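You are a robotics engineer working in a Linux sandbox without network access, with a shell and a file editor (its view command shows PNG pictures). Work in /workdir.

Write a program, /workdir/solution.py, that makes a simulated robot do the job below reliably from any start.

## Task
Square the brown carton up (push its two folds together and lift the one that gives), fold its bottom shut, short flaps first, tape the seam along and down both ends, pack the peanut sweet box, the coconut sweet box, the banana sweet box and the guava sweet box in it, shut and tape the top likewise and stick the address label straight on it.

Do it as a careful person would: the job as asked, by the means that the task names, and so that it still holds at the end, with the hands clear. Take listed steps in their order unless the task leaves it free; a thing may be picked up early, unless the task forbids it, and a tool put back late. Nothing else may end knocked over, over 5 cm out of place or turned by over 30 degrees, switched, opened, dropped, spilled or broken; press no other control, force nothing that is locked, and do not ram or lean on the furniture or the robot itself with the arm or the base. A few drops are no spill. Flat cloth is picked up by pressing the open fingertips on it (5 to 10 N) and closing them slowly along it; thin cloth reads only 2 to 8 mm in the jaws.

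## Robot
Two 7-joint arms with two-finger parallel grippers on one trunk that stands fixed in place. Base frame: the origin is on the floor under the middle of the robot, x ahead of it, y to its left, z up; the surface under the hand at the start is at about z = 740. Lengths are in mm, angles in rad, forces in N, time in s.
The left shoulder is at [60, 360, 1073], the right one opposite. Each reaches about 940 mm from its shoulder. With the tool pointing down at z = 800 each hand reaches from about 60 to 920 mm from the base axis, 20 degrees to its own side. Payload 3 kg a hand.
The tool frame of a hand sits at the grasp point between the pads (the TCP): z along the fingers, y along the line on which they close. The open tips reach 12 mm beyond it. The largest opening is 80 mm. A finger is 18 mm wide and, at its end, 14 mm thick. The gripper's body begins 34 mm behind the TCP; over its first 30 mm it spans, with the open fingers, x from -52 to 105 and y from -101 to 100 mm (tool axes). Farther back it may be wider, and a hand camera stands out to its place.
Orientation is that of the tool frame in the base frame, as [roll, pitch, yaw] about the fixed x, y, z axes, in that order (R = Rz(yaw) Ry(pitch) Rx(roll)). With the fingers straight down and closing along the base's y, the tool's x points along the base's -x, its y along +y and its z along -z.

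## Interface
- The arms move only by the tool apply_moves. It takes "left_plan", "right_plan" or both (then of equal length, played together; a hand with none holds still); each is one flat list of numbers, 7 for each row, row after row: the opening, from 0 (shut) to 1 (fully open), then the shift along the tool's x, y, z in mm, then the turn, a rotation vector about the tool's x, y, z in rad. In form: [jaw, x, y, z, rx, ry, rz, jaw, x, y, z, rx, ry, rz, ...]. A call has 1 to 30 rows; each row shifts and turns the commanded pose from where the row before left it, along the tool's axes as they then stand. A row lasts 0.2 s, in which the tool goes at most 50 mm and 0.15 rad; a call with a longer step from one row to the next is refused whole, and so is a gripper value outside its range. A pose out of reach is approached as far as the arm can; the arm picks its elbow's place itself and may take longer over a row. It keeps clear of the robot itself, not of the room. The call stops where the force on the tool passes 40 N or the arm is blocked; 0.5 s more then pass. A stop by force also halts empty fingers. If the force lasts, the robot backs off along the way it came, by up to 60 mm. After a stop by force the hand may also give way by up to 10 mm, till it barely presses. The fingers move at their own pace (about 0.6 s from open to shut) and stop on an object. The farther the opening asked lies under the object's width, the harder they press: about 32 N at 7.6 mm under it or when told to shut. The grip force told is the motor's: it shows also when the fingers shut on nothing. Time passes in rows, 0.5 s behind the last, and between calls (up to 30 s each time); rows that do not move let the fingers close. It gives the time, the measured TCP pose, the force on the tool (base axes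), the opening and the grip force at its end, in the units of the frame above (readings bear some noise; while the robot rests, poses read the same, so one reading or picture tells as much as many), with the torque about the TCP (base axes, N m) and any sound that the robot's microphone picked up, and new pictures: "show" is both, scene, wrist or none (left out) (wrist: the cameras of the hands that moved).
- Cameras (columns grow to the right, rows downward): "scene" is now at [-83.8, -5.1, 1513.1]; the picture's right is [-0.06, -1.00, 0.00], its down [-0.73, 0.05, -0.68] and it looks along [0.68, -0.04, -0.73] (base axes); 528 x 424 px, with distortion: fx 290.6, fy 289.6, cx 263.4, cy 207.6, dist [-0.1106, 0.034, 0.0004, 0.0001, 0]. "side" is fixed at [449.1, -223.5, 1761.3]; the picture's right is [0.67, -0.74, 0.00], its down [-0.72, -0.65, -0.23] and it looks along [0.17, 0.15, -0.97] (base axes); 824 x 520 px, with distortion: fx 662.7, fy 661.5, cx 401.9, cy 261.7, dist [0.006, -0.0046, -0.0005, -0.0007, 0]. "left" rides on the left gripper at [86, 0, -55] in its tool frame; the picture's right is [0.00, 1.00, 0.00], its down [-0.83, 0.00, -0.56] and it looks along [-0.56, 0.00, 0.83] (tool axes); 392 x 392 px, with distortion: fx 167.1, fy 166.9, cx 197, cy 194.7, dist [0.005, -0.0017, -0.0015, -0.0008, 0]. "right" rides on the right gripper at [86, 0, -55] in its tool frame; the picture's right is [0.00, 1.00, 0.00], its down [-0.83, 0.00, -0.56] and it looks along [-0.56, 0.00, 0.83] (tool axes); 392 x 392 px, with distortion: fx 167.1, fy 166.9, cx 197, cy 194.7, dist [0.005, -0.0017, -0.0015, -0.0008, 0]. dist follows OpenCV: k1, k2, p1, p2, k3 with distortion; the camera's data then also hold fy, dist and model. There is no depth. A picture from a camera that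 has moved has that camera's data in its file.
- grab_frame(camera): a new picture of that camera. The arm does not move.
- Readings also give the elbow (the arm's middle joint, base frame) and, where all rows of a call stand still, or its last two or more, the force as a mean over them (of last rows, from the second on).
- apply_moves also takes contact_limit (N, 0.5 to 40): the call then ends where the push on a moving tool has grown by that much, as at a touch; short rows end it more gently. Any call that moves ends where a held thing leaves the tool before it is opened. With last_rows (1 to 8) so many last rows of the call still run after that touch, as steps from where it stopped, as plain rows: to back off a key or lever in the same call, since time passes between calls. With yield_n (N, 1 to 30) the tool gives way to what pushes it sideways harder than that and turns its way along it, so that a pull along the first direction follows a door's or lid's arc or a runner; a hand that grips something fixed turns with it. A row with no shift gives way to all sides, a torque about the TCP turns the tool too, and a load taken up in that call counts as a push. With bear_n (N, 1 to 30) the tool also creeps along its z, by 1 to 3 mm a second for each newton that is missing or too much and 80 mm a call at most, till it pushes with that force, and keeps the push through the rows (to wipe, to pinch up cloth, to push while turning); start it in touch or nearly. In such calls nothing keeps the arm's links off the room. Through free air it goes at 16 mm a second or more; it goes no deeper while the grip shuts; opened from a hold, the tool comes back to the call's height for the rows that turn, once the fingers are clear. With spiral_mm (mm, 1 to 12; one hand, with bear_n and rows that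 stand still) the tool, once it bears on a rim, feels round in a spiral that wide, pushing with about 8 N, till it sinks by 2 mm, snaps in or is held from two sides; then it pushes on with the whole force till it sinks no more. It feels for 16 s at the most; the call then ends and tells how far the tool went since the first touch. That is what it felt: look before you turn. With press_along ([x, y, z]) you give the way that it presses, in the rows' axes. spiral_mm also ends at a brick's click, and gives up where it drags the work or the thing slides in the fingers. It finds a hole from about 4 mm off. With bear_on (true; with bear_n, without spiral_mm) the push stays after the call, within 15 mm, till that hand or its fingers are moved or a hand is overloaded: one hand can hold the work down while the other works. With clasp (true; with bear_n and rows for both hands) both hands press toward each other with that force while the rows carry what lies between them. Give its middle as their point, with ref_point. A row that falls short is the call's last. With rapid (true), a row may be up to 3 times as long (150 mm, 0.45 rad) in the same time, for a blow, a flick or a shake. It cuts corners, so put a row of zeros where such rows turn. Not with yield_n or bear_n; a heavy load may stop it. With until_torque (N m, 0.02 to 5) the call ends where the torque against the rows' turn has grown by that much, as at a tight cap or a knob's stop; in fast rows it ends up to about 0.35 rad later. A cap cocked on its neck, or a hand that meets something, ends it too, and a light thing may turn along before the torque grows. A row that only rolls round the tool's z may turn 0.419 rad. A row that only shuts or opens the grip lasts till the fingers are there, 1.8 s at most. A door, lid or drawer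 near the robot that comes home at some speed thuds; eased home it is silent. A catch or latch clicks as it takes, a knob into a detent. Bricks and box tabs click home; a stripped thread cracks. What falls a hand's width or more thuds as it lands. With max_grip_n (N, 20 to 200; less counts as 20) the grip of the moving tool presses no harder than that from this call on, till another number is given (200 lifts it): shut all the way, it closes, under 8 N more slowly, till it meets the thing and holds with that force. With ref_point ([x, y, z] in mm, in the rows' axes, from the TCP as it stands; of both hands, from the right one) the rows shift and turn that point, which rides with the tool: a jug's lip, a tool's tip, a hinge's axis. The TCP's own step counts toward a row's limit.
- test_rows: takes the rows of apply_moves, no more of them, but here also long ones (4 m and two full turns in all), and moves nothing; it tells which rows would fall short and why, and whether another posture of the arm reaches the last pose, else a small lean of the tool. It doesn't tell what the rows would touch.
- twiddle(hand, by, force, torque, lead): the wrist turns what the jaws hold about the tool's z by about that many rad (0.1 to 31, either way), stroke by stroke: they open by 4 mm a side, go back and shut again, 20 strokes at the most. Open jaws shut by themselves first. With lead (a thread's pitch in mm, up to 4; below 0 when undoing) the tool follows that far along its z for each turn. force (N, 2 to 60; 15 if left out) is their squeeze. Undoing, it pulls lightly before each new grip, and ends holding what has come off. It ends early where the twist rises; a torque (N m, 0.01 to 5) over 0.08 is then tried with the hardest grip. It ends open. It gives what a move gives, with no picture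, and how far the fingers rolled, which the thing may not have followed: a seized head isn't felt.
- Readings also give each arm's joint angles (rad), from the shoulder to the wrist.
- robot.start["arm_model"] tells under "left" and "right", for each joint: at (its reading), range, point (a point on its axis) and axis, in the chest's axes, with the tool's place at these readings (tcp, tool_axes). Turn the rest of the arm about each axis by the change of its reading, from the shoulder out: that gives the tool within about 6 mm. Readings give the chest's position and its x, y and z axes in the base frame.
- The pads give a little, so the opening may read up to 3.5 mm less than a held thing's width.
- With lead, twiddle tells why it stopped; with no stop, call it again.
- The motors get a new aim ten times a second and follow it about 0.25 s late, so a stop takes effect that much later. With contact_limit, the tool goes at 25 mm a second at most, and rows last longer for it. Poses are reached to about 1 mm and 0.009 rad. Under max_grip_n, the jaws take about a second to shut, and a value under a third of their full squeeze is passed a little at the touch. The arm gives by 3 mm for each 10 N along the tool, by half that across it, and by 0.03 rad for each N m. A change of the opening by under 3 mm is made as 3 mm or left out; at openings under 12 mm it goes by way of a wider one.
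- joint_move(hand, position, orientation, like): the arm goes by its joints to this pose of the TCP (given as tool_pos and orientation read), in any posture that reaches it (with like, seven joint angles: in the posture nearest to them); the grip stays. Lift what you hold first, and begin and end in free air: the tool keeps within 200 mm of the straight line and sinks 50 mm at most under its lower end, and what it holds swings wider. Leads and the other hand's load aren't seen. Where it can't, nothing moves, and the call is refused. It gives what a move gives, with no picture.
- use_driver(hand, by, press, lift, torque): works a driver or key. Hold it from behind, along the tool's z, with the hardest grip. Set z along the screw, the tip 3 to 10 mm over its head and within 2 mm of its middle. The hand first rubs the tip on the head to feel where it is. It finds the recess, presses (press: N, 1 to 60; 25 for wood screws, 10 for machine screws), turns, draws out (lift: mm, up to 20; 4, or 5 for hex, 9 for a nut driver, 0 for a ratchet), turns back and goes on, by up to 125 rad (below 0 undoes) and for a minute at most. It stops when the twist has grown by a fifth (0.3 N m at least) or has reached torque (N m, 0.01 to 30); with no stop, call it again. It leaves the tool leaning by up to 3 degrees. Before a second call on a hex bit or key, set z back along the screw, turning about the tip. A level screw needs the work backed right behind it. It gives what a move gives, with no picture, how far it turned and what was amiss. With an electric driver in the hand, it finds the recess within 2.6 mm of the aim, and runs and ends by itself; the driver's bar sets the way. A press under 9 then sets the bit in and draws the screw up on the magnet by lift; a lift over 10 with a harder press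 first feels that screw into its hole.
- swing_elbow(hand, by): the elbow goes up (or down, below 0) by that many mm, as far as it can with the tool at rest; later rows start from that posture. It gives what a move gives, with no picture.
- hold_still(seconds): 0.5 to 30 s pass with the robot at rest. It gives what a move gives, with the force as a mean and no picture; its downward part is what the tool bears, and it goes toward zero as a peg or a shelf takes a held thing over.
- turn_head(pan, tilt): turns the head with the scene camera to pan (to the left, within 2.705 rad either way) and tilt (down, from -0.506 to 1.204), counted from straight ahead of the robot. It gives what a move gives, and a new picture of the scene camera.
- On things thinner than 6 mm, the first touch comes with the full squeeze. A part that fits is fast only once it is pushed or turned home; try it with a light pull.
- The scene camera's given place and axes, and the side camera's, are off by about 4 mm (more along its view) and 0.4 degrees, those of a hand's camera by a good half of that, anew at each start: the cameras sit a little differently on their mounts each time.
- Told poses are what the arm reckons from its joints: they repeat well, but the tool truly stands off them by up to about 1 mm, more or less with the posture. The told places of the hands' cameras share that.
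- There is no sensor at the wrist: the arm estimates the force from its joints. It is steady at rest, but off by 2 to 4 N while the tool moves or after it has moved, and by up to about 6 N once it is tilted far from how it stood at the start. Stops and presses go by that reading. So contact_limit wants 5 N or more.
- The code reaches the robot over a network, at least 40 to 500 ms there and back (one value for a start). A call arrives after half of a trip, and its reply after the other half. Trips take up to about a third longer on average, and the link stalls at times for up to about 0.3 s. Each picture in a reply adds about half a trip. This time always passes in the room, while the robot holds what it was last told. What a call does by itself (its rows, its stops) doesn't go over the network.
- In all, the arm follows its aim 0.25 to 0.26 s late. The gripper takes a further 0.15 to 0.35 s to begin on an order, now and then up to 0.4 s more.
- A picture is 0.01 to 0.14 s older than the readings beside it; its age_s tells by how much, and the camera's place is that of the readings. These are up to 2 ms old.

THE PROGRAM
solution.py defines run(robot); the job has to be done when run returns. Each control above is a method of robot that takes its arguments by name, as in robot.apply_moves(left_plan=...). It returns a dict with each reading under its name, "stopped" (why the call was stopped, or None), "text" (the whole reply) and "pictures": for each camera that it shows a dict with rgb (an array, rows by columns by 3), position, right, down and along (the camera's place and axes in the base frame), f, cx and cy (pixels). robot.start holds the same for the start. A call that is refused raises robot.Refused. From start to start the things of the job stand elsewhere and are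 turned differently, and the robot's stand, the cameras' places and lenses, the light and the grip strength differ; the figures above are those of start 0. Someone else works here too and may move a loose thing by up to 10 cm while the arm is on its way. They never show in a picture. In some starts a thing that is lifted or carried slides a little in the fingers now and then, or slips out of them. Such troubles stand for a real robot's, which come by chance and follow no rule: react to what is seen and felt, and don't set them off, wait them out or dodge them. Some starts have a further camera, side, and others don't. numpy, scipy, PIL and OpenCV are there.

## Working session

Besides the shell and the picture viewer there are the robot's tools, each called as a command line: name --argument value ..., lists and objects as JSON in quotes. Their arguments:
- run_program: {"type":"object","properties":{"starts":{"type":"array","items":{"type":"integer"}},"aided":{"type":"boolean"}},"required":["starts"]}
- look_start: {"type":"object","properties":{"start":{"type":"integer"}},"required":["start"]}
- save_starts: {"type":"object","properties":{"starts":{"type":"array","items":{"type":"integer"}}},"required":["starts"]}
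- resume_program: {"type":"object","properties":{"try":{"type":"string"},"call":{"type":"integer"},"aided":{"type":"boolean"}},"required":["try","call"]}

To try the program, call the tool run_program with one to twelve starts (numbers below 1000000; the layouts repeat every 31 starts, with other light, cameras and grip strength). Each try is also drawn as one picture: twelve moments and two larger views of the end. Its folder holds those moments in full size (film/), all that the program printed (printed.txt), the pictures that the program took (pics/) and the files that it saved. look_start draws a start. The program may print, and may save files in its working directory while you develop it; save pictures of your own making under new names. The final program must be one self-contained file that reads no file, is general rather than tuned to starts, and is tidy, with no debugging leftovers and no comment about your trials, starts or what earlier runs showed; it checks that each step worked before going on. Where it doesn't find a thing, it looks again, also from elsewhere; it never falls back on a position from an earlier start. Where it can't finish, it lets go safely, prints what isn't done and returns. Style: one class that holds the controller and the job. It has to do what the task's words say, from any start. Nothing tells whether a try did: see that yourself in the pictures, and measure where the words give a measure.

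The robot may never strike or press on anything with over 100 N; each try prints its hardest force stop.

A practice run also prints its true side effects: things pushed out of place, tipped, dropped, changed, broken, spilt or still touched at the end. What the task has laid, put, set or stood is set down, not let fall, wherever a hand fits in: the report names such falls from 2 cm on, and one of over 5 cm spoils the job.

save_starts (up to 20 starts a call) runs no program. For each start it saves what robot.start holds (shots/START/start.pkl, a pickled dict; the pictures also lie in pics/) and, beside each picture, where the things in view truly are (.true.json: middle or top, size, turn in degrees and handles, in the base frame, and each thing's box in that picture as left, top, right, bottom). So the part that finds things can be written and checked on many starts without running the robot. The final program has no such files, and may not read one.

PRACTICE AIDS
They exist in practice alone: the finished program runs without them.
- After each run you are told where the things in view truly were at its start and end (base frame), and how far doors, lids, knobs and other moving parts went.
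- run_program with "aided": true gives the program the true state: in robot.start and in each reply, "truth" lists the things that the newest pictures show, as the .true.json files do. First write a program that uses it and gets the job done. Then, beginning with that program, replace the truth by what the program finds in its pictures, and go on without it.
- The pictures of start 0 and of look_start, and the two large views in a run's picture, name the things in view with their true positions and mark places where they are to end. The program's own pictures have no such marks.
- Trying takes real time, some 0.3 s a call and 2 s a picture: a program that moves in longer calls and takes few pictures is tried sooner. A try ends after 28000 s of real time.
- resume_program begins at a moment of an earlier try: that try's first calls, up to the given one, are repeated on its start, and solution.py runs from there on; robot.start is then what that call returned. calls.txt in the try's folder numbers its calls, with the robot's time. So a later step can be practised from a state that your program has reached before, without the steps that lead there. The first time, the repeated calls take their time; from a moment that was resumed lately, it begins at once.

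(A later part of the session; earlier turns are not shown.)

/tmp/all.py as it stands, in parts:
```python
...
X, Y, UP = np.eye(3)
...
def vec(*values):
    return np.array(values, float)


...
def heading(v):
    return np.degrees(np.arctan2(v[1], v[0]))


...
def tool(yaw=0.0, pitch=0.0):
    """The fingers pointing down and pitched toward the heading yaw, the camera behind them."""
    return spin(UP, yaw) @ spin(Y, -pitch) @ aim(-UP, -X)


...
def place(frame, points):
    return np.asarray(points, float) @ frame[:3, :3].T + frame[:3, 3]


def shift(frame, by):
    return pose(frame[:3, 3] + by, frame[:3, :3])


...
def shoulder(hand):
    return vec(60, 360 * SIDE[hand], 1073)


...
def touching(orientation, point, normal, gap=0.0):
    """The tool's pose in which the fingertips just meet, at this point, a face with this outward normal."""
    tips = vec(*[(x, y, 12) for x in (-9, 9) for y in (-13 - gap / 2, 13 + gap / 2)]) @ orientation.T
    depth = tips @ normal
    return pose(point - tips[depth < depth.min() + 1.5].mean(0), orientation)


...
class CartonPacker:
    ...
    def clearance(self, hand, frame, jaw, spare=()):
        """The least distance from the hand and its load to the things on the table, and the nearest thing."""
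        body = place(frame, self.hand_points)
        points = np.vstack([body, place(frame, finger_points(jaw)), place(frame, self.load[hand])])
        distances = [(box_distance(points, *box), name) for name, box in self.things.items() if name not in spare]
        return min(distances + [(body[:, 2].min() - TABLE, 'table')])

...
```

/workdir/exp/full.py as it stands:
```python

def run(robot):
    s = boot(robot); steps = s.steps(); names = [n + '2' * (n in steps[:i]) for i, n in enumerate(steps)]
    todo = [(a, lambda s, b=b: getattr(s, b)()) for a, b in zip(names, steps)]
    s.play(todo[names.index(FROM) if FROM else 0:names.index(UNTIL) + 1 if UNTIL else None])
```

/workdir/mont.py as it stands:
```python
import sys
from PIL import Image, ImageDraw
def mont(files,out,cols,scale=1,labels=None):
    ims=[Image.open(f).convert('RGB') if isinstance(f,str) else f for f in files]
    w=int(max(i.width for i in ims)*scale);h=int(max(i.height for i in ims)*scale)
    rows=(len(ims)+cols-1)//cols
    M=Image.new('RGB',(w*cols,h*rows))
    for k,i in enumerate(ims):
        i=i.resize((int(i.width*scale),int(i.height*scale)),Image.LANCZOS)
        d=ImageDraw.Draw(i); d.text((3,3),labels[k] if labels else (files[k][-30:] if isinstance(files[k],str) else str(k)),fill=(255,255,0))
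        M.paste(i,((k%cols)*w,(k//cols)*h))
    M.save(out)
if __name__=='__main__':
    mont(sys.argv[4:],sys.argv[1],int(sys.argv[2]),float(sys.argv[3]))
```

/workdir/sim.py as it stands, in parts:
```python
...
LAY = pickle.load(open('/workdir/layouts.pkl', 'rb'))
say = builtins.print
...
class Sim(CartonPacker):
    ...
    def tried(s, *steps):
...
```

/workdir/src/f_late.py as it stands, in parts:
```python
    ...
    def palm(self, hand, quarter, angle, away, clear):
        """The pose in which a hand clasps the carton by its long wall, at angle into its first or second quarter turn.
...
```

```bash
cd /workdir; sed -n '/STEP spread_flaps call/,$p' runs/085_start22/out.txt | grep -v "  see \|feel" | cut -c1-200
```

```text
STEP spread_flaps call 98 t 135
  #102 carton 0.88 [ 562.17 -194.74  867.  ] yaw -0.8 [7. 6. 3. 5.] | err [-0.83  1.76  0.8 ] -0.7 th=87 kB=-1 kt=0 fB=1 ft=1 lB=-0 rB=0
 #107 t=146 spread: c=[ 562. -195.  866.] x=[-1.    0.01  0.  ] z=[-0.  0. -1.] th=87.2 kB=-77 kt=0 fB=-75 ft=1 lB=-0 rB=0 Fl[ 1.2 -1.6  6. ] Fr[-1.4  1.8  3.2] 
STEP fold_short_flaps call 110 t 152
  #114 carton 0.86 [ 561.16 -193.48  867.  ] yaw -1.3 [-42. -44.   3.   4.] | err [-1.34  1.02  0.8 ] -0.6 th=87 kB=-42 kt=0 fB=-42 ft=1 lB=-0 rB=0
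 #123 t=167 shorts: c=[ 562. -194.  866.] x=[-1.    0.01 -0.  ] z=[ 0. -0. -1.] th=88.1 kB=-42 fB=-42 lB=102 lt=0 rB=99 rt=0 Fl[ 3.3 -0.1  5.4] Fr[0.3 1.  4.7] 
STEP fold_long_flaps call 128 t 185
  #132 carton 0.85 [ 561.17 -194.51  867.  ] yaw -1.1 [-43. -48.  65.  71.] | err [-0.33 -0.82  0.8 ] -0.2 th=88 kB=-42 kt=-0 fB=-42 ft=1 lB=61 rB=59
 #137 t=193 holder: c=[ 553. -194.  866.] x=[-1.    0.04 -0.  ] z=[ 0. -0. -1.] th=87.5 kB=-43 kt=-0 fB=-41 lB=106 lt=0 rB=100 Fl[ 2.9 -0.3 -1.7] Fr[ 0.3 -1.2  9. ] 
 #142 t=201 left 50: c=[ 552. -194.  866.] x=[-1.    0.04 -0.  ] z=[ 0. -0. -1.] th=87.5 kB=-43 kt=0 fB=46 lB=106 lt=0 rB=101 Fl[ 1.7 -0.2  5.4] Fr[-0.9 -1.6  8.7] 
 #145 t=204 holder out: c=[ 552. -195.  866.] x=[-1.    0.04 -0.  ] z=[ 0.  0. -1.] th=87.4 kB=-42 fB=45 ft=1 lB=89 lt=0 rB=84 Fl[ 2.9 -0.4  3.5] Fr[-0.2  1.2 -0.9] 
 #152 t=214 right 50: c=[ 554. -198.  866.] x=[-1.    0.03  0.  ] z=[-0. -0. -1.] th=89.6 kB=51 kt=2 fB=44 ft=-0 lB=87 rB=87 Fl[0.6 0.8 1.8] Fr[-0.3 -2.4  3.9] 
 #155 t=217 both: c=[ 555. -194.  866.] x=[-1.    0.02  0.  ] z=[ 0.  0. -1.] th=89.8 kB=90 kt=1 fB=85 ft=0 lB=90 rB=90 Fl[ 2.4 -5.8  5. ] Fr[0.  3.9 4.5] 
STEP tape call 158 t 229
  #162 carton 0.88 [ 556.49 -193.32  867.  ] yaw -1.4 [52. 55. 99. 91.] | err [2.29 1.18 0.8 ] -0.1 th=90 kB=51 kt=1 fB=49 ft=1 lB=87 rB=87
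  #176 carton 0.76 [ 554.01 -192.14  867.  ] yaw 0.9 [106. 130. 126. 124.] | err [-0.51  5.06  0.83] 1.7 th=90 kB=90 fB=90 ft=1 lB=90 rB=90 rt=0
  gun up centre [-0.2 -0.5  0.6] handle [-93.2 -17.5  -0.2] droop -0.5 [-2.7  0.1 -5.8]
(133.5, -48, 0) [133.3   1.1 -48.5] [-1.   0.1 -5.4] 21.8 []
(111.5, -44, 0) [119.2   0.3 -44.6] [ 3.7  0.  -5.3] 22.2 ['rip']
(111.5, 3, 0) [113.9   0.5   3.6] [ 1.2 -0.3 -1.7] 22.2 ['rip', 'rip']
(106.5, 12, 0) [107.1   1.2  11. ] [-0.4  0.5 -4.8] 21.8 []
(45, 7.5, 0) [46.1  2.6 11.2] [ 0.1 -0.5  6.5] 21.8 ['rip', 'rip']
(-108.5, 6, -45) [-106.5   -1.9    7.1] [-0.4  1.3  0.6] 22.6 ['rip', 'rip', 'rip', 'rip', 'rip', 'rip', 'rip', 'rip']
(-119.5, -1, -50) [-119.4   -0.4   -1.8] [-1.4  0.5 -4.9] 22.2 []
(-112.5, -16, -50) [-116.6   -1.1  -20. ] [-6.8  0.5 -4.5] 22.2 ['rip']
(-112.5, -48, -50) [-116.1   -1.7  -51. ] [-5.4  0.9 -3. ] 22.2 ['rip']
(-133.5, -48, -50) [-133.5   -2.1  -48.4] [-1.1  0.  -4.1] 22.2 []
 #229 t=322 off: c=[ 556. -197.  866.] x=[-1.  0. -0.] z=[ 0.  0. -1.] th=89.7 kB=90 fB=90 ft=1 lB=90 rB=90 Fl[ 0.8 -2.5 -2.4] Fr[-2.1  0.2 -5.5] snap
  gun down centre [ 0.  -0.7 -0. ] handle [-93.4 -17.7   0. ] droop 0.0 [-1.2  2.  -2.9]
STEP turn_over call 244 t 344
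  #248 carton 0.88 [ 556.73 -194.28  867.  ] yaw -0.0 [97. 93. 94. 85.] | err [0.73 2.72 0.8 ] 0.2 th=90 kB=90 kt=1 fB=90 ft=1 lB=90 rB=90
 #255 t=353 clasped: c=[ 558. -194.  866.] x=[-1.  0.  0.] z=[-0. -0. -1.] th=89.7 kB=90 kt=1 fB=90 ft=1 lB=90 rB=90 rt=0 Fl[ 1.3 11.3  0.7] Fr[ -0.9 -10.2   0.6] 
 #258 t=358 tipped: c=[ 558. -193.  859.] x=[ 0. -0.  1.] z=[-1.   -0.01  0.  ] th=89.7 kB=90 kt=1 fB=90 ft=0 lB=90 rB=90 rt=0 Fl[ 1.   9.  -2.6] Fr[-2.7 -8.4 -0.2] 
 #269 t=367 clasped: c=[ 558. -193.  849.] x=[-0.   -0.01  1.  ] z=[-1.   -0.01 -0.  ] th=89.7 kB=90 kt=8 fB=90 ft=7 lt=0 rB=90 rt=0 Fl[ 1.  15.   1.5] Fr[ -1.4 -13.5   1.1] 
 #272 t=372 tipped: c=[ 558. -192.  803.] x=[ 1.    0.   -0.01] z=[ 0.01 -0.03  1.  ] th=89.7 kB=90 kt=8 fB=90 ft=7 lt=0 rB=90 rt=0 Fl[ 2.4  9.7 -1.1] Fr[ -2.2 -11.2  -1.7] 
STEP spread_flaps2 call 279 t 385
  #283 carton 0.91 [ 559.75 -193.52  792.75] yaw 0.5 [5. 4. 4. 5.] | err [ 2.12 -0.34  0.53] 0.3 th=90 kB=90 kt=1 fB=90 ft=2 lt=0 rt=0
 #288 t=396 spread: c=[ 558. -193.  792.] x=[ 1.    0.01 -0.  ] z=[0. 0. 1.] th=89.7 kB=90 kt=-76 fB=90 ft=-74 lt=0 rt=0 Fl[ 1.  -5.   3.8] Fr[0.6 1.5 5.3] 
STEP pack call 291 t 402
gap 51.1
  #306 carton 0.95 [ 559.18 -188.98  792.75] yaw 0.9 [-54. -43.   8.   4.] | err [1.19 3.97 0.43] 0.4 th=90 kt=-42 fB=90 ft=-41 lB=90 lt=0 rB=90 rt=0
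 #313 t=426 down: c=[ 558. -193.  792.] x=[ 1.    0.01 -0.  ] z=[0. 0. 1.] th=89.7 kB=90 kt=-56 fB=90 ft=-69 lB=90 rB=90 rt=-1 Fl[-3.2  2.3 24.9] Fr[-1.2 -1.6 -1.2] 
[ 616.9 -189.5  819.8]
    [('pea', [43.0, -1.0, 784.0], 2.0, 34)]
    [('pea', [54.0, -0.0, 766.0], 0.0, 0)]
gap 53.8
  #336 carton 0.92 [ 558.88 -184.68  792.75] yaw 1.3 [-54. -43.   6.   4.] | err [1.69 3.84 0.57] 0.5 th=90 kt=-42 fB=90 ft=-41 lB=90 lt=0 rt=-1
 #343 t=459 down: c=[ 557. -188.  792.] x=[1.   0.01 0.  ] z=[-0.  0.  1.] th=89.7 kB=90 kt=-66 fB=90 ft=-72 lB=90 lt=0 rB=90 Fl[-5.7  4.5 23.5] Fr[-1.4 -0.7 -0.7] 
[ 508.7 -188.   817.4]
    [('pea', [54.0, -3.0, 766.0], 0.0, 0), ('coc', [-36.0, -2.0, 786.0], -178.0, 32)]
    [('pea', [53.0, -1.0, 766.0], 0.0, 0), ('coc', [-52.0, 1.0, 764.0], -177.0, 0)]
gap 47.2
  #366 carton 0.76 [ 556.69 -181.51  792.75] yaw 1.0 [-55. -43.  10.   3.] | err [1.36 4.4  0.57] 0.4 th=90 kt=-42 fB=90 ft=-41 lB=90 lt=0 rt=-1
 #373 t=491 down: c=[ 555. -186.  792.] x=[ 1.    0.01 -0.  ] z=[0. 0. 1.] th=89.7 kB=90 kt=-47 fB=90 ft=-66 lB=90 rB=90 rt=-1 Fl[-1.7 -0.8 11.6] Fr[-1.   0.4 -2.1] 
[ 605.2 -179.7  820.3]
    [('pea', [55.0, -4.0, 766.0], 0.0, 0), ('coc', [-50.0, -2.0, 764.0], -177.0, 0), ('ban', [53.0, 3.0, 804.0], -179.0, 0)]
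    [('pea', [55.0, -2.0, 766.0], 0.0, 0), ('coc', [-50.0, -1.0, 764.0], -177.0, 0), ('ban', [53.0, 5.0, 800.0], -179.0, 0)]
slide [-120.    0.    0.]
TROUBLE pack 388 stopped: stopped in row 10 (left hand): the force on the tool passed its limit at 40 N (the readings are from after the stop); the commanded pose is now the measured one
 #389 t=507 trouble: c=[ 555. -184.  792.] x=[ 1.    0.02 -0.  ] z=[0. 0. 1.] th=89.7 kB=90 kt=-42 fB=90 ft=-41 rB=90 rt=-1 Fl[0.7 0.4 0. ] Fr[-0.4 -0.4 -1. ] 
left [778.4   2.3 789.7] [0.555, 1.126, -0.148, 1.079, 0.185, 0.771, -0.08]
right [ 487.9 -379.7 1141.4] [0.229, -0.504, -0.431, 2.438, 0.429, 1.094, -1.578]
```

```bash
cd /workdir; sed -n '/STEP pack call/,$p' runs/085_start1/out.txt | grep -v "feel" | cut -c1-200 | tail -12; grep -E "^(34[6-9]|35[0-4]) " runs/085_start1/log.txt | cut -c1-130,230-; echo; grep -E "^(38[3-9]) " runs/085_start22/log.txt | cut -c1-130,230-; sed -n '/STEP pack call/,$p' runs/085_start9/out.txt | grep -v "feel\|  see" | cut -c1-200; grep -h "carton 0" runs/085_start{24,1}/out.txt | cut -c1-130
```

```text
STEP pack call 342 t 482
  see coconut True 0.68 [553.4  102.04] -16.4 err [1.4  0.04] -0.4
  see banana True 0.87 [724.91 -27.33] 5.9 err [ 3.91 -0.33] -1.1
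  see guava True 0.95 [662.33 115.33] 82.7 err [ 0.33 -0.67] 0.7
  see peanut True 0.69 [595.01 224.38] 44.8 err [ 1.01 -1.62] -0.2
  see peanut True 0.75 [595.8 225.6] 45.9 err [ 1.8 -0.4] 0.9
gap 51.0
TROUBLE pack 354 stopped: stopped in row 8 (left hand): the held thing left the tool; the commanded pose is now the measured one
 #355 t=498 trouble: c=[ 566. -193.  792.] x=[ 1.   -0.02  0.  ] z=[-0.  0.  1.] th=89.8 kB=90 kt=-43 ft=-42 lt=0 rB=90 rt=-0 Fl[ 0.  -0.6 -2.1] Fr[1.6 0.8 0.4] 
left [572.4 202.9 858.5] [0.524, 0.305, -0.187, 2.325, -0.937, 0.48, -1.169]
right [ 566.6 -291.9 1027.2] [0.339, -0.058, -0.323, 2.279, 0.513, 0.965, -1.843]
347 t=490.8 l [571.9, 202.2, 850.2] F[0.9, -0.4, 0.6] g73.6 q[0.543, 0.326, -0.206, 2.321, -0.951, 0.463, -1.148] | r [566.7, -292
348 t=None l None FNone gNone qNone | r None FNone gNone qNone  
350 t=493.5 l [571.9, 202.2, 779.3] F[0.2, -1.0, 1.2] g73.6 q[0.569, 0.52, -0.25, 2.25, -1.084, 0.36, -0.972] | r [566.6, -291.9, 
352 t=495.9 l [571.8, 202.4, 779.4] F[-0.4, -0.7, 1.5] g51.0 q[0.569, 0.518, -0.25, 2.25, -1.084, 0.36, -0.972] | r [566.6, -291.9
354 t=498.4 l [572.4, 202.9, 858.5] F[0.0, -0.6, -2.1] g35.4 q[0.524, 0.305, -0.187, 2.325, -0.937, 0.48, -1.169] | r [566.6, -291n row 8 (left hand): the held thing left the tool; the commanded pose is now the measured one

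383 t=500.2 l [750.0, 12.0, 1036.1] F[-0.1, -1.4, -0.6] g80.0 q[0.576, 0.698, -0.168, 1.178, 0.124, 1.131, -0.059] | r [487.7, -38
384 t=None l None FNone gNone qNone | r None FNone gNone qNone  
386 t=503.4 l [778.4, 1.6, 816.2] F[0.7, -0.8, -0.7] g30.0 q[0.562, 1.073, -0.155, 1.107, 0.185, 0.796, -0.082] | r [487.8, -379.7
388 t=506.6 l [778.4, 2.3, 789.7] F[0.7, 0.4, 0.0] g16.0 q[0.555, 1.126, -0.148, 1.079, 0.185, 0.771, -0.08] | r [487.9, -379.7, 1row 10 (left hand): the force on the tool passed its limit at 40 N (the readings are from after the stop); the commanded pose is now the measured one
389 t=None l None FNone gNone qNone | r None FNone gNone qNone  
STEP pack call 320 t 570
gap 51.1
  #335 carton 0.95 [ 644.85 -136.88  792.75] yaw -0.3 [-59. -43.   8.   4.] | err [1.01 1.05 0.58] 0.2 th=90 kt=-43 fB=90 ft=-42 lt=0 rB=90 rt=-0
 #342 t=603 down: c=[ 644. -138.  792.] x=[ 1.   -0.01 -0.  ] z=[0. 0. 1.] th=89.8 kB=90 kt=-67 fB=90 ft=-68 lB=90 rB=90 rt=-0 Fl[-1.8 -0.4 24.2] Fr[2.2 0.6 0.5] 
[ 701.4 -139.8  818.3]
    [('pea', [40.0, -3.0, 783.0], 1.0, 34)]
    [('pea', [55.0, -4.0, 766.0], -1.0, 0)]
gap 54.2
  #365 carton 0.87 [ 645.02 -135.17  792.75] yaw -0.5 [-59. -43.  15.   5.] | err [1.71 1.33 0.65] -0.1 th=90 kt=-43 fB=90 ft=-42 lt=0 rt=-0
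 #372 t=648 down: c=[ 643. -137.  792.] x=[ 1.   -0.01  0.  ] z=[-0. -0.  1.] th=89.8 kB=90 kt=-73 fB=90 ft=-67 lB=90 lt=0 rB=90 Fl[-3.1 -1.1 26.8] Fr[ 2.2 -0.1 -0.4] 
[ 592.9 -138.6  816.8]
    [('pea', [55.0, -6.0, 766.0], -1.0, 0), ('coc', [-37.0, -3.0, 786.0], -179.0, 33)]
    [('pea', [54.0, -5.0, 766.0], -1.0, 0), ('coc', [-54.0, -3.0, 764.0], -179.0, 0)]
slide [-10.    17.32   0.  ]
press [-2.8  1.1  9.4]
slid [ 1.9 -2.5  6.6]
gap 47.2
  #406 carton 0.70 [ 629.36 -148.57  792.75] yaw -5.2 [-71. -35.  37.   1.] | err [-2.62  1.63  0.43] 0.2 th=90 kt=-43 fB=90 ft=-61 lB=90 lt=0 rB=90 rt=-0
 #413 t=709 down: c=[ 632. -150.  792.] x=[ 1.   -0.09 -0.  ] z=[ 0. -0.  1.] th=89.8 kB=90 kt=-58 fB=90 ft=-70 lB=90 rB=90 rt=-0 Fl[-0.7  2.1 13.2] Fr[ 2.3 -0.7 -2.5] 
[ 675.8 -153.9  818.1]
    [('pea', [60.0, -9.0, 766.0], -6.0, 0), ('coc', [-48.0, 1.0, 764.0], 176.0, 0), ('ban', [55.0, -6.0, 804.0], -5.0, 1)]
    [('pea', [60.0, -9.0, 766.0], -5.0, 0), ('coc', [-47.0, 1.0, 764.0], 176.0, 0), ('ban', [55.0, -5.0, 800.0], -5.0, 0)]
gap 49.0
  #436 carton 0.61 [ 631.52 -148.79  792.75] yaw -5.3 [-70.  27.  50.   2.] | err [-0.66  1.75  0.66] -0.0 th=90 kB=90 kt=-43 ft=-61 lt=0 rt=-0
 #443 t=754 down: c=[ 632. -151.  792.] x=[ 1.   -0.09  0.  ] z=[-0. -0.  1.] th=89.8 kB=90 kt=-57 fB=90 ft=-69 lB=90 lt=0 rB=90 Fl[-2.8  0.7 11.2] Fr[ 1.3 -0.3 -0.8] 
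[ 588.2 -145.4  818.3]
    [('pea', [57.0, -9.0, 766.0], -5.0, 0), ('coc', [-50.0, 1.0, 764.0], 176.0, 0), ('ban', [52.0, -5.0, 800.0], -5.0, 0), ('gua', [-53.0, 4.0, 800.0], -5.0, 1)]
    [('pea', [57.0, -9.0, 766.0], -5.0, 0), ('coc', [-50.0, -0.0, 764.0], 176.0, 0), ('ban', [52.0, -5.0, 800.0], -5.0, 0), ('gua', [-52.0, 4.0, 799.0], -5.0, 0)]
TROUBLE pack 452 out of reach: left hand would fall short: row 15, 16, 17, 18, 19, 20, 21, 22, 23 (row 15: joint 2, 7 at its end (1 is at the shoulder); short by 22.0 mm and 0.14 rad; another posture 
 #453 t=764 trouble: c=[ 632. -151.  792.] x=[ 1.   -0.09 -0.  ] z=[ 0. -0.  1.] th=89.8 kt=-43 fB=90 ft=-61 lB=90 lt=0 rt=-0 Fl[-0.4 -2.2  0.5] Fr[ 1.2 -0.4 -0.2] 
left [ 591.7 -145.3  998.3] [0.7, 0.66, 0.084, 1.293, -0.056, 1.192, -2.443]
right [ 558.3 -343.1 1141.4] [0.871, -0.461, -0.902, 2.29, 0.246, 0.955, -1.356]
  #136 carton 0.87 [ 439.14 -174.94  818.5 ] yaw -91.7 [87.] | err [ 2.23 -4.15 -0.07] 0.5 th=90 kB=0 kt=0 fB=0 lB=0 lt=0 rB=0 rt=
  #164 carton 0.90 [ 522.13 -165.1   867.  ] yaw 0.0 [8. 7. 5. 3.] | err [-0.17 -0.6   0.8 ] -0.3 th=88 kB=-0 kt=0 fB=0 ft=1 lB=0 
  #176 carton 0.87 [ 521.38 -165.42  867.  ] yaw -0.6 [-44. -45.   9.   3.] | err [-0.62 -0.23  0.8 ] -0.3 th=88 kB=-44 kt=1 fB=-4
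  #194 carton 0.85 [ 523.27 -166.16  867.  ] yaw 0.1 [-45. -46.  69.  64.] | err [ 0.77 -1.66  0.8 ] -0.1 th=89 kB=-44 kt=0 fB=-42
  #224 carton 0.89 [ 523.11 -165.86  867.  ] yaw 0.7 [53. 57. 90. 88.] | err [ 1.91 -1.86  0.8 ] 0.6 th=90 kB=52 kt=1 fB=50 ft=1 l
  #238 carton 0.74 [ 522.53 -161.53  867.  ] yaw 1.1 [112.  99. 123.  93.] | err [1.55 3.5  0.83] 1.0 th=90 kB=90 kt=2 fB=90 lB=90
  #311 carton 0.89 [ 523.09 -166.71  867.  ] yaw 0.6 [94. 97. 92. 92.] | err [ 1.09 -1.8   0.8 ] -0.3 th=90 kB=90 kt=2 fB=90 ft=1 
  #125 carton 0.86 [ 650.52 -332.66  818.5 ] yaw -88.6 [89.] | err [ 1.81 -3.41 -0.05] 0.4 th=89 kB=0 kt=0 lB=0 lt=0 rB=-0 rt=-0
  #152 carton 0.88 [ 568.85 -193.65  867.  ] yaw -1.6 [8. 6. 0. 4.] | err [-1.15  0.35  0.8 ] -1.7 th=86 kB=-0 kt=0 fB=0 ft=1 lB=0
  #164 carton 0.86 [ 567.04 -193.08  867.  ] yaw -1.6 [-45. -45.   1.   4.] | err [-1.96  0.42  0.8 ] 0.3 th=87 kB=-42 kt=0 fB=-42
  #182 carton 0.85 [ 567.73 -194.48  867.  ] yaw -1.3 [-45. -45.  67.  64.] | err [-0.27 -2.48  0.8 ] -0.2 th=88 kB=-42 kt=-0 fB=-
  #212 carton 0.89 [ 566.55 -193.31  867.  ] yaw -1.5 [53. 55. 95. 87.] | err [ 1.05 -1.12  0.8 ] -0.3 th=90 kB=50 kt=2 fB=50 ft=1
  #226 carton 0.75 [ 564.51 -187.83  867.  ] yaw -0.1 [90. 95. 89. 89.] | err [-0.46  4.97  0.83] 1.2 th=90 kB=90 fB=90 ft=1 lB=90
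  #299 carton 0.89 [ 566.31 -191.12  867.  ] yaw -0.9 [136. 125.  88. 136.] | err [0.62 1.88 0.8 ] 0.1 th=90 kB=90 kt=1 fB=90 ft=1
  #334 carton 0.92 [ 567.98 -193.27  792.75] yaw -1.1 [ 5.  7. 15.  4.] | err [ 1.79 -2.77  0.55] -0.2 th=90 kB=90 kt=1 fB=90 ft=2
```

```bash
cd /workdir; cat > /tmp/m6.py <<'E'
import os; os.chdir('/workdir'); import sys; sys.path.insert(0,'.')
exec(open('sim.py').read())
s=Sim(); s.centre=vec(0,0,0); s.along=X
for q in (0,1):
  for a in (0,15,30,45,60,75,90):
    P=place(s.palm('left',q,a,-5,0 if a in(0,90) else 10),s.hand_points); p=P[P[:,2].argmin()]; L=P[P[:,2]<825]
    say(q,a,p,(L.min(0)[:2],L.max(0)[:2]) if len(L) else '')
s=Sim(LAY[22]); s.tried('survey'); 
for pit in (0,10):
  T=shift(touching(tool(heading(vec(770,1,0)-shoulder('left')),pit),vec(770,1,776),UP,16),-3*UP); say(T[:3,3],s.clearance('left',T,.2,['guava']))
E
python3 /tmp/m6.py; grep "see guava\|see label" runs/085_start22/out.txt | tail -4; python3 mont.py v/m.png 2 1 $(ls runs/085_start22/pics/*side.png | tail -1) $(ls runs/085_start22/pics/*left.png | tail -1)
```

```text
0 0 [-73.    154.354 798.498] (array([-73.   , 150.013]), array([-37.   , 186.853]))
0 15 [-53.469 154.354 844.163] 
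0 30 [-66.294 154.354 873.411] 
0 45 [ 38.251 151.178 888.307] 
0 60 [ 29.645 151.178 870.308] 
0 75 [ 19.018 151.178 844.111] 
0 90 [ 56.336 142.496 801.5  ] (array([  7.095, 117.876]), array([ 73.998, 195.495]))
1 0 [-55.28  150.377 789.5  ] (array([-114.681,  116.443]), array([-45.577, 196.46 ]))
1 15 [-59.294 152.796 823.262] (array([-65.746, 126.12 ]), array([-59.294, 174.628]))
1 30 [-68.971 152.796 842.032] 
1 45 [-73.947 152.796 854.529] 
1 60 [-73.884 152.796 859.904] 
1 75 [ 20.936 144.776 855.219] 
1 90 [ 59.    144.776 812.623] (array([ 27.   , 141.994]), array([ 59.   , 181.648]))
[770.   1. 785.] (np.float64(5.0), 'feeder')
[776.05   -2.059 786.381] (np.float64(2.3758344372374722), 'feeder')
  see guava True 0.94 [767.67   5.6 ] 15.1 err [-2.33  4.6 ] 0.1
  see guava True 0.93 [767.54   4.56] 14.8 err [-2.46  3.56] -0.2
  see guava True 0.77 [769.48  -1.71] 5.8 err [-0.52 -2.71] -9.2
  see guava True 0.95 [770.18   2.09] 14.1 err [0.18 1.09] -0.9
```

View /workdir/v/m.png

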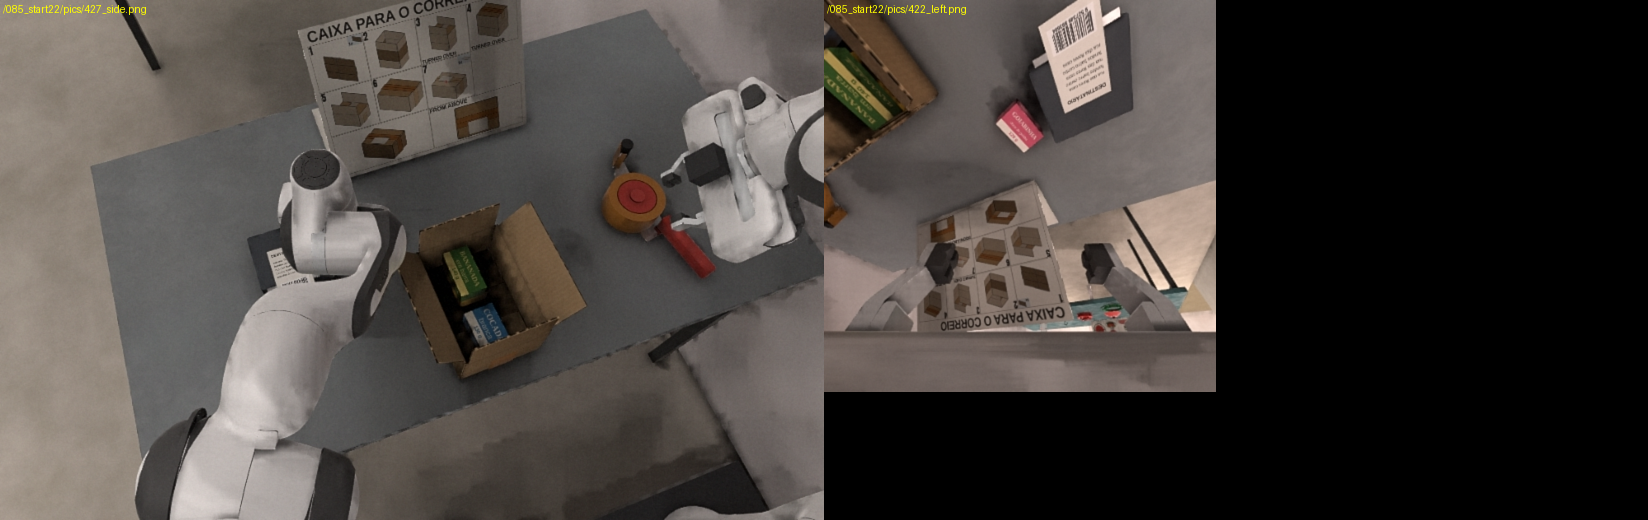

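```bash
cd /workdir; ls; wc -l src/*.py; cat mk
```

```text
__pycache__
aid.py
data.py
dev.py
dry.py
exp
kin.py
last.sh
lay.py
layouts.pkl
laytab.py
lib.py
m4.py
m5.py
mk
mk.sh
mock.py
mont.py
off.py
pics
runs
shots
sim.py
solution.py
src
start0
t1.py
v
vis.py
  183 src/a_head.py
  128 src/a_see.py
  160 src/c_motion.py
  219 src/d_look.py
  189 src/d_square.py
  180 src/e_flaps.py
   52 src/f_late.py
  129 src/g_pack.py
   40 src/h_label.py
    6 src/y_run.py
    4 src/z_tail.py
 1290 total
#!/usr/bin/env python3
"""mk exp.py [runprefix checkpoint]  -> solution.py (dev build);  mk final -> tidy build"""
import sys, glob, pickle, base64, py_compile
src = ''.join(open(f).read() for f in sorted(glob.glob('src/*.py')))
if sys.argv[1] != 'final':
    src += open('dev.py').read() + open('aid.py').read() + open(sys.argv[1]).read()
    import os; src += '\nFROM, UNTIL = %r, %r\n' % (os.environ.get('FROM') or (sys.argv[3] if len(sys.argv) > 3 else None), os.environ.get('UNTIL'))
    if len(sys.argv) > 2:
        d = glob.glob('runs/%s*' % sys.argv[2])[0]; ck = pickle.load(open(d + '/ck.pkl', 'rb'))
        n, st = ck[sys.argv[3]]
        if len(sys.argv) > 4: n = int(sys.argv[4])
        print('try', d[5:], 'call', n, [l for l in open(d + '/calls.txt') if l.split() and l.split()[0] == str(n)])
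        src += '\nCK = %r\n' % base64.b64encode(pickle.dumps((n, st)))
open('solution.py', 'w').write(src); py_compile.compile('solution.py', doraise=True)
```

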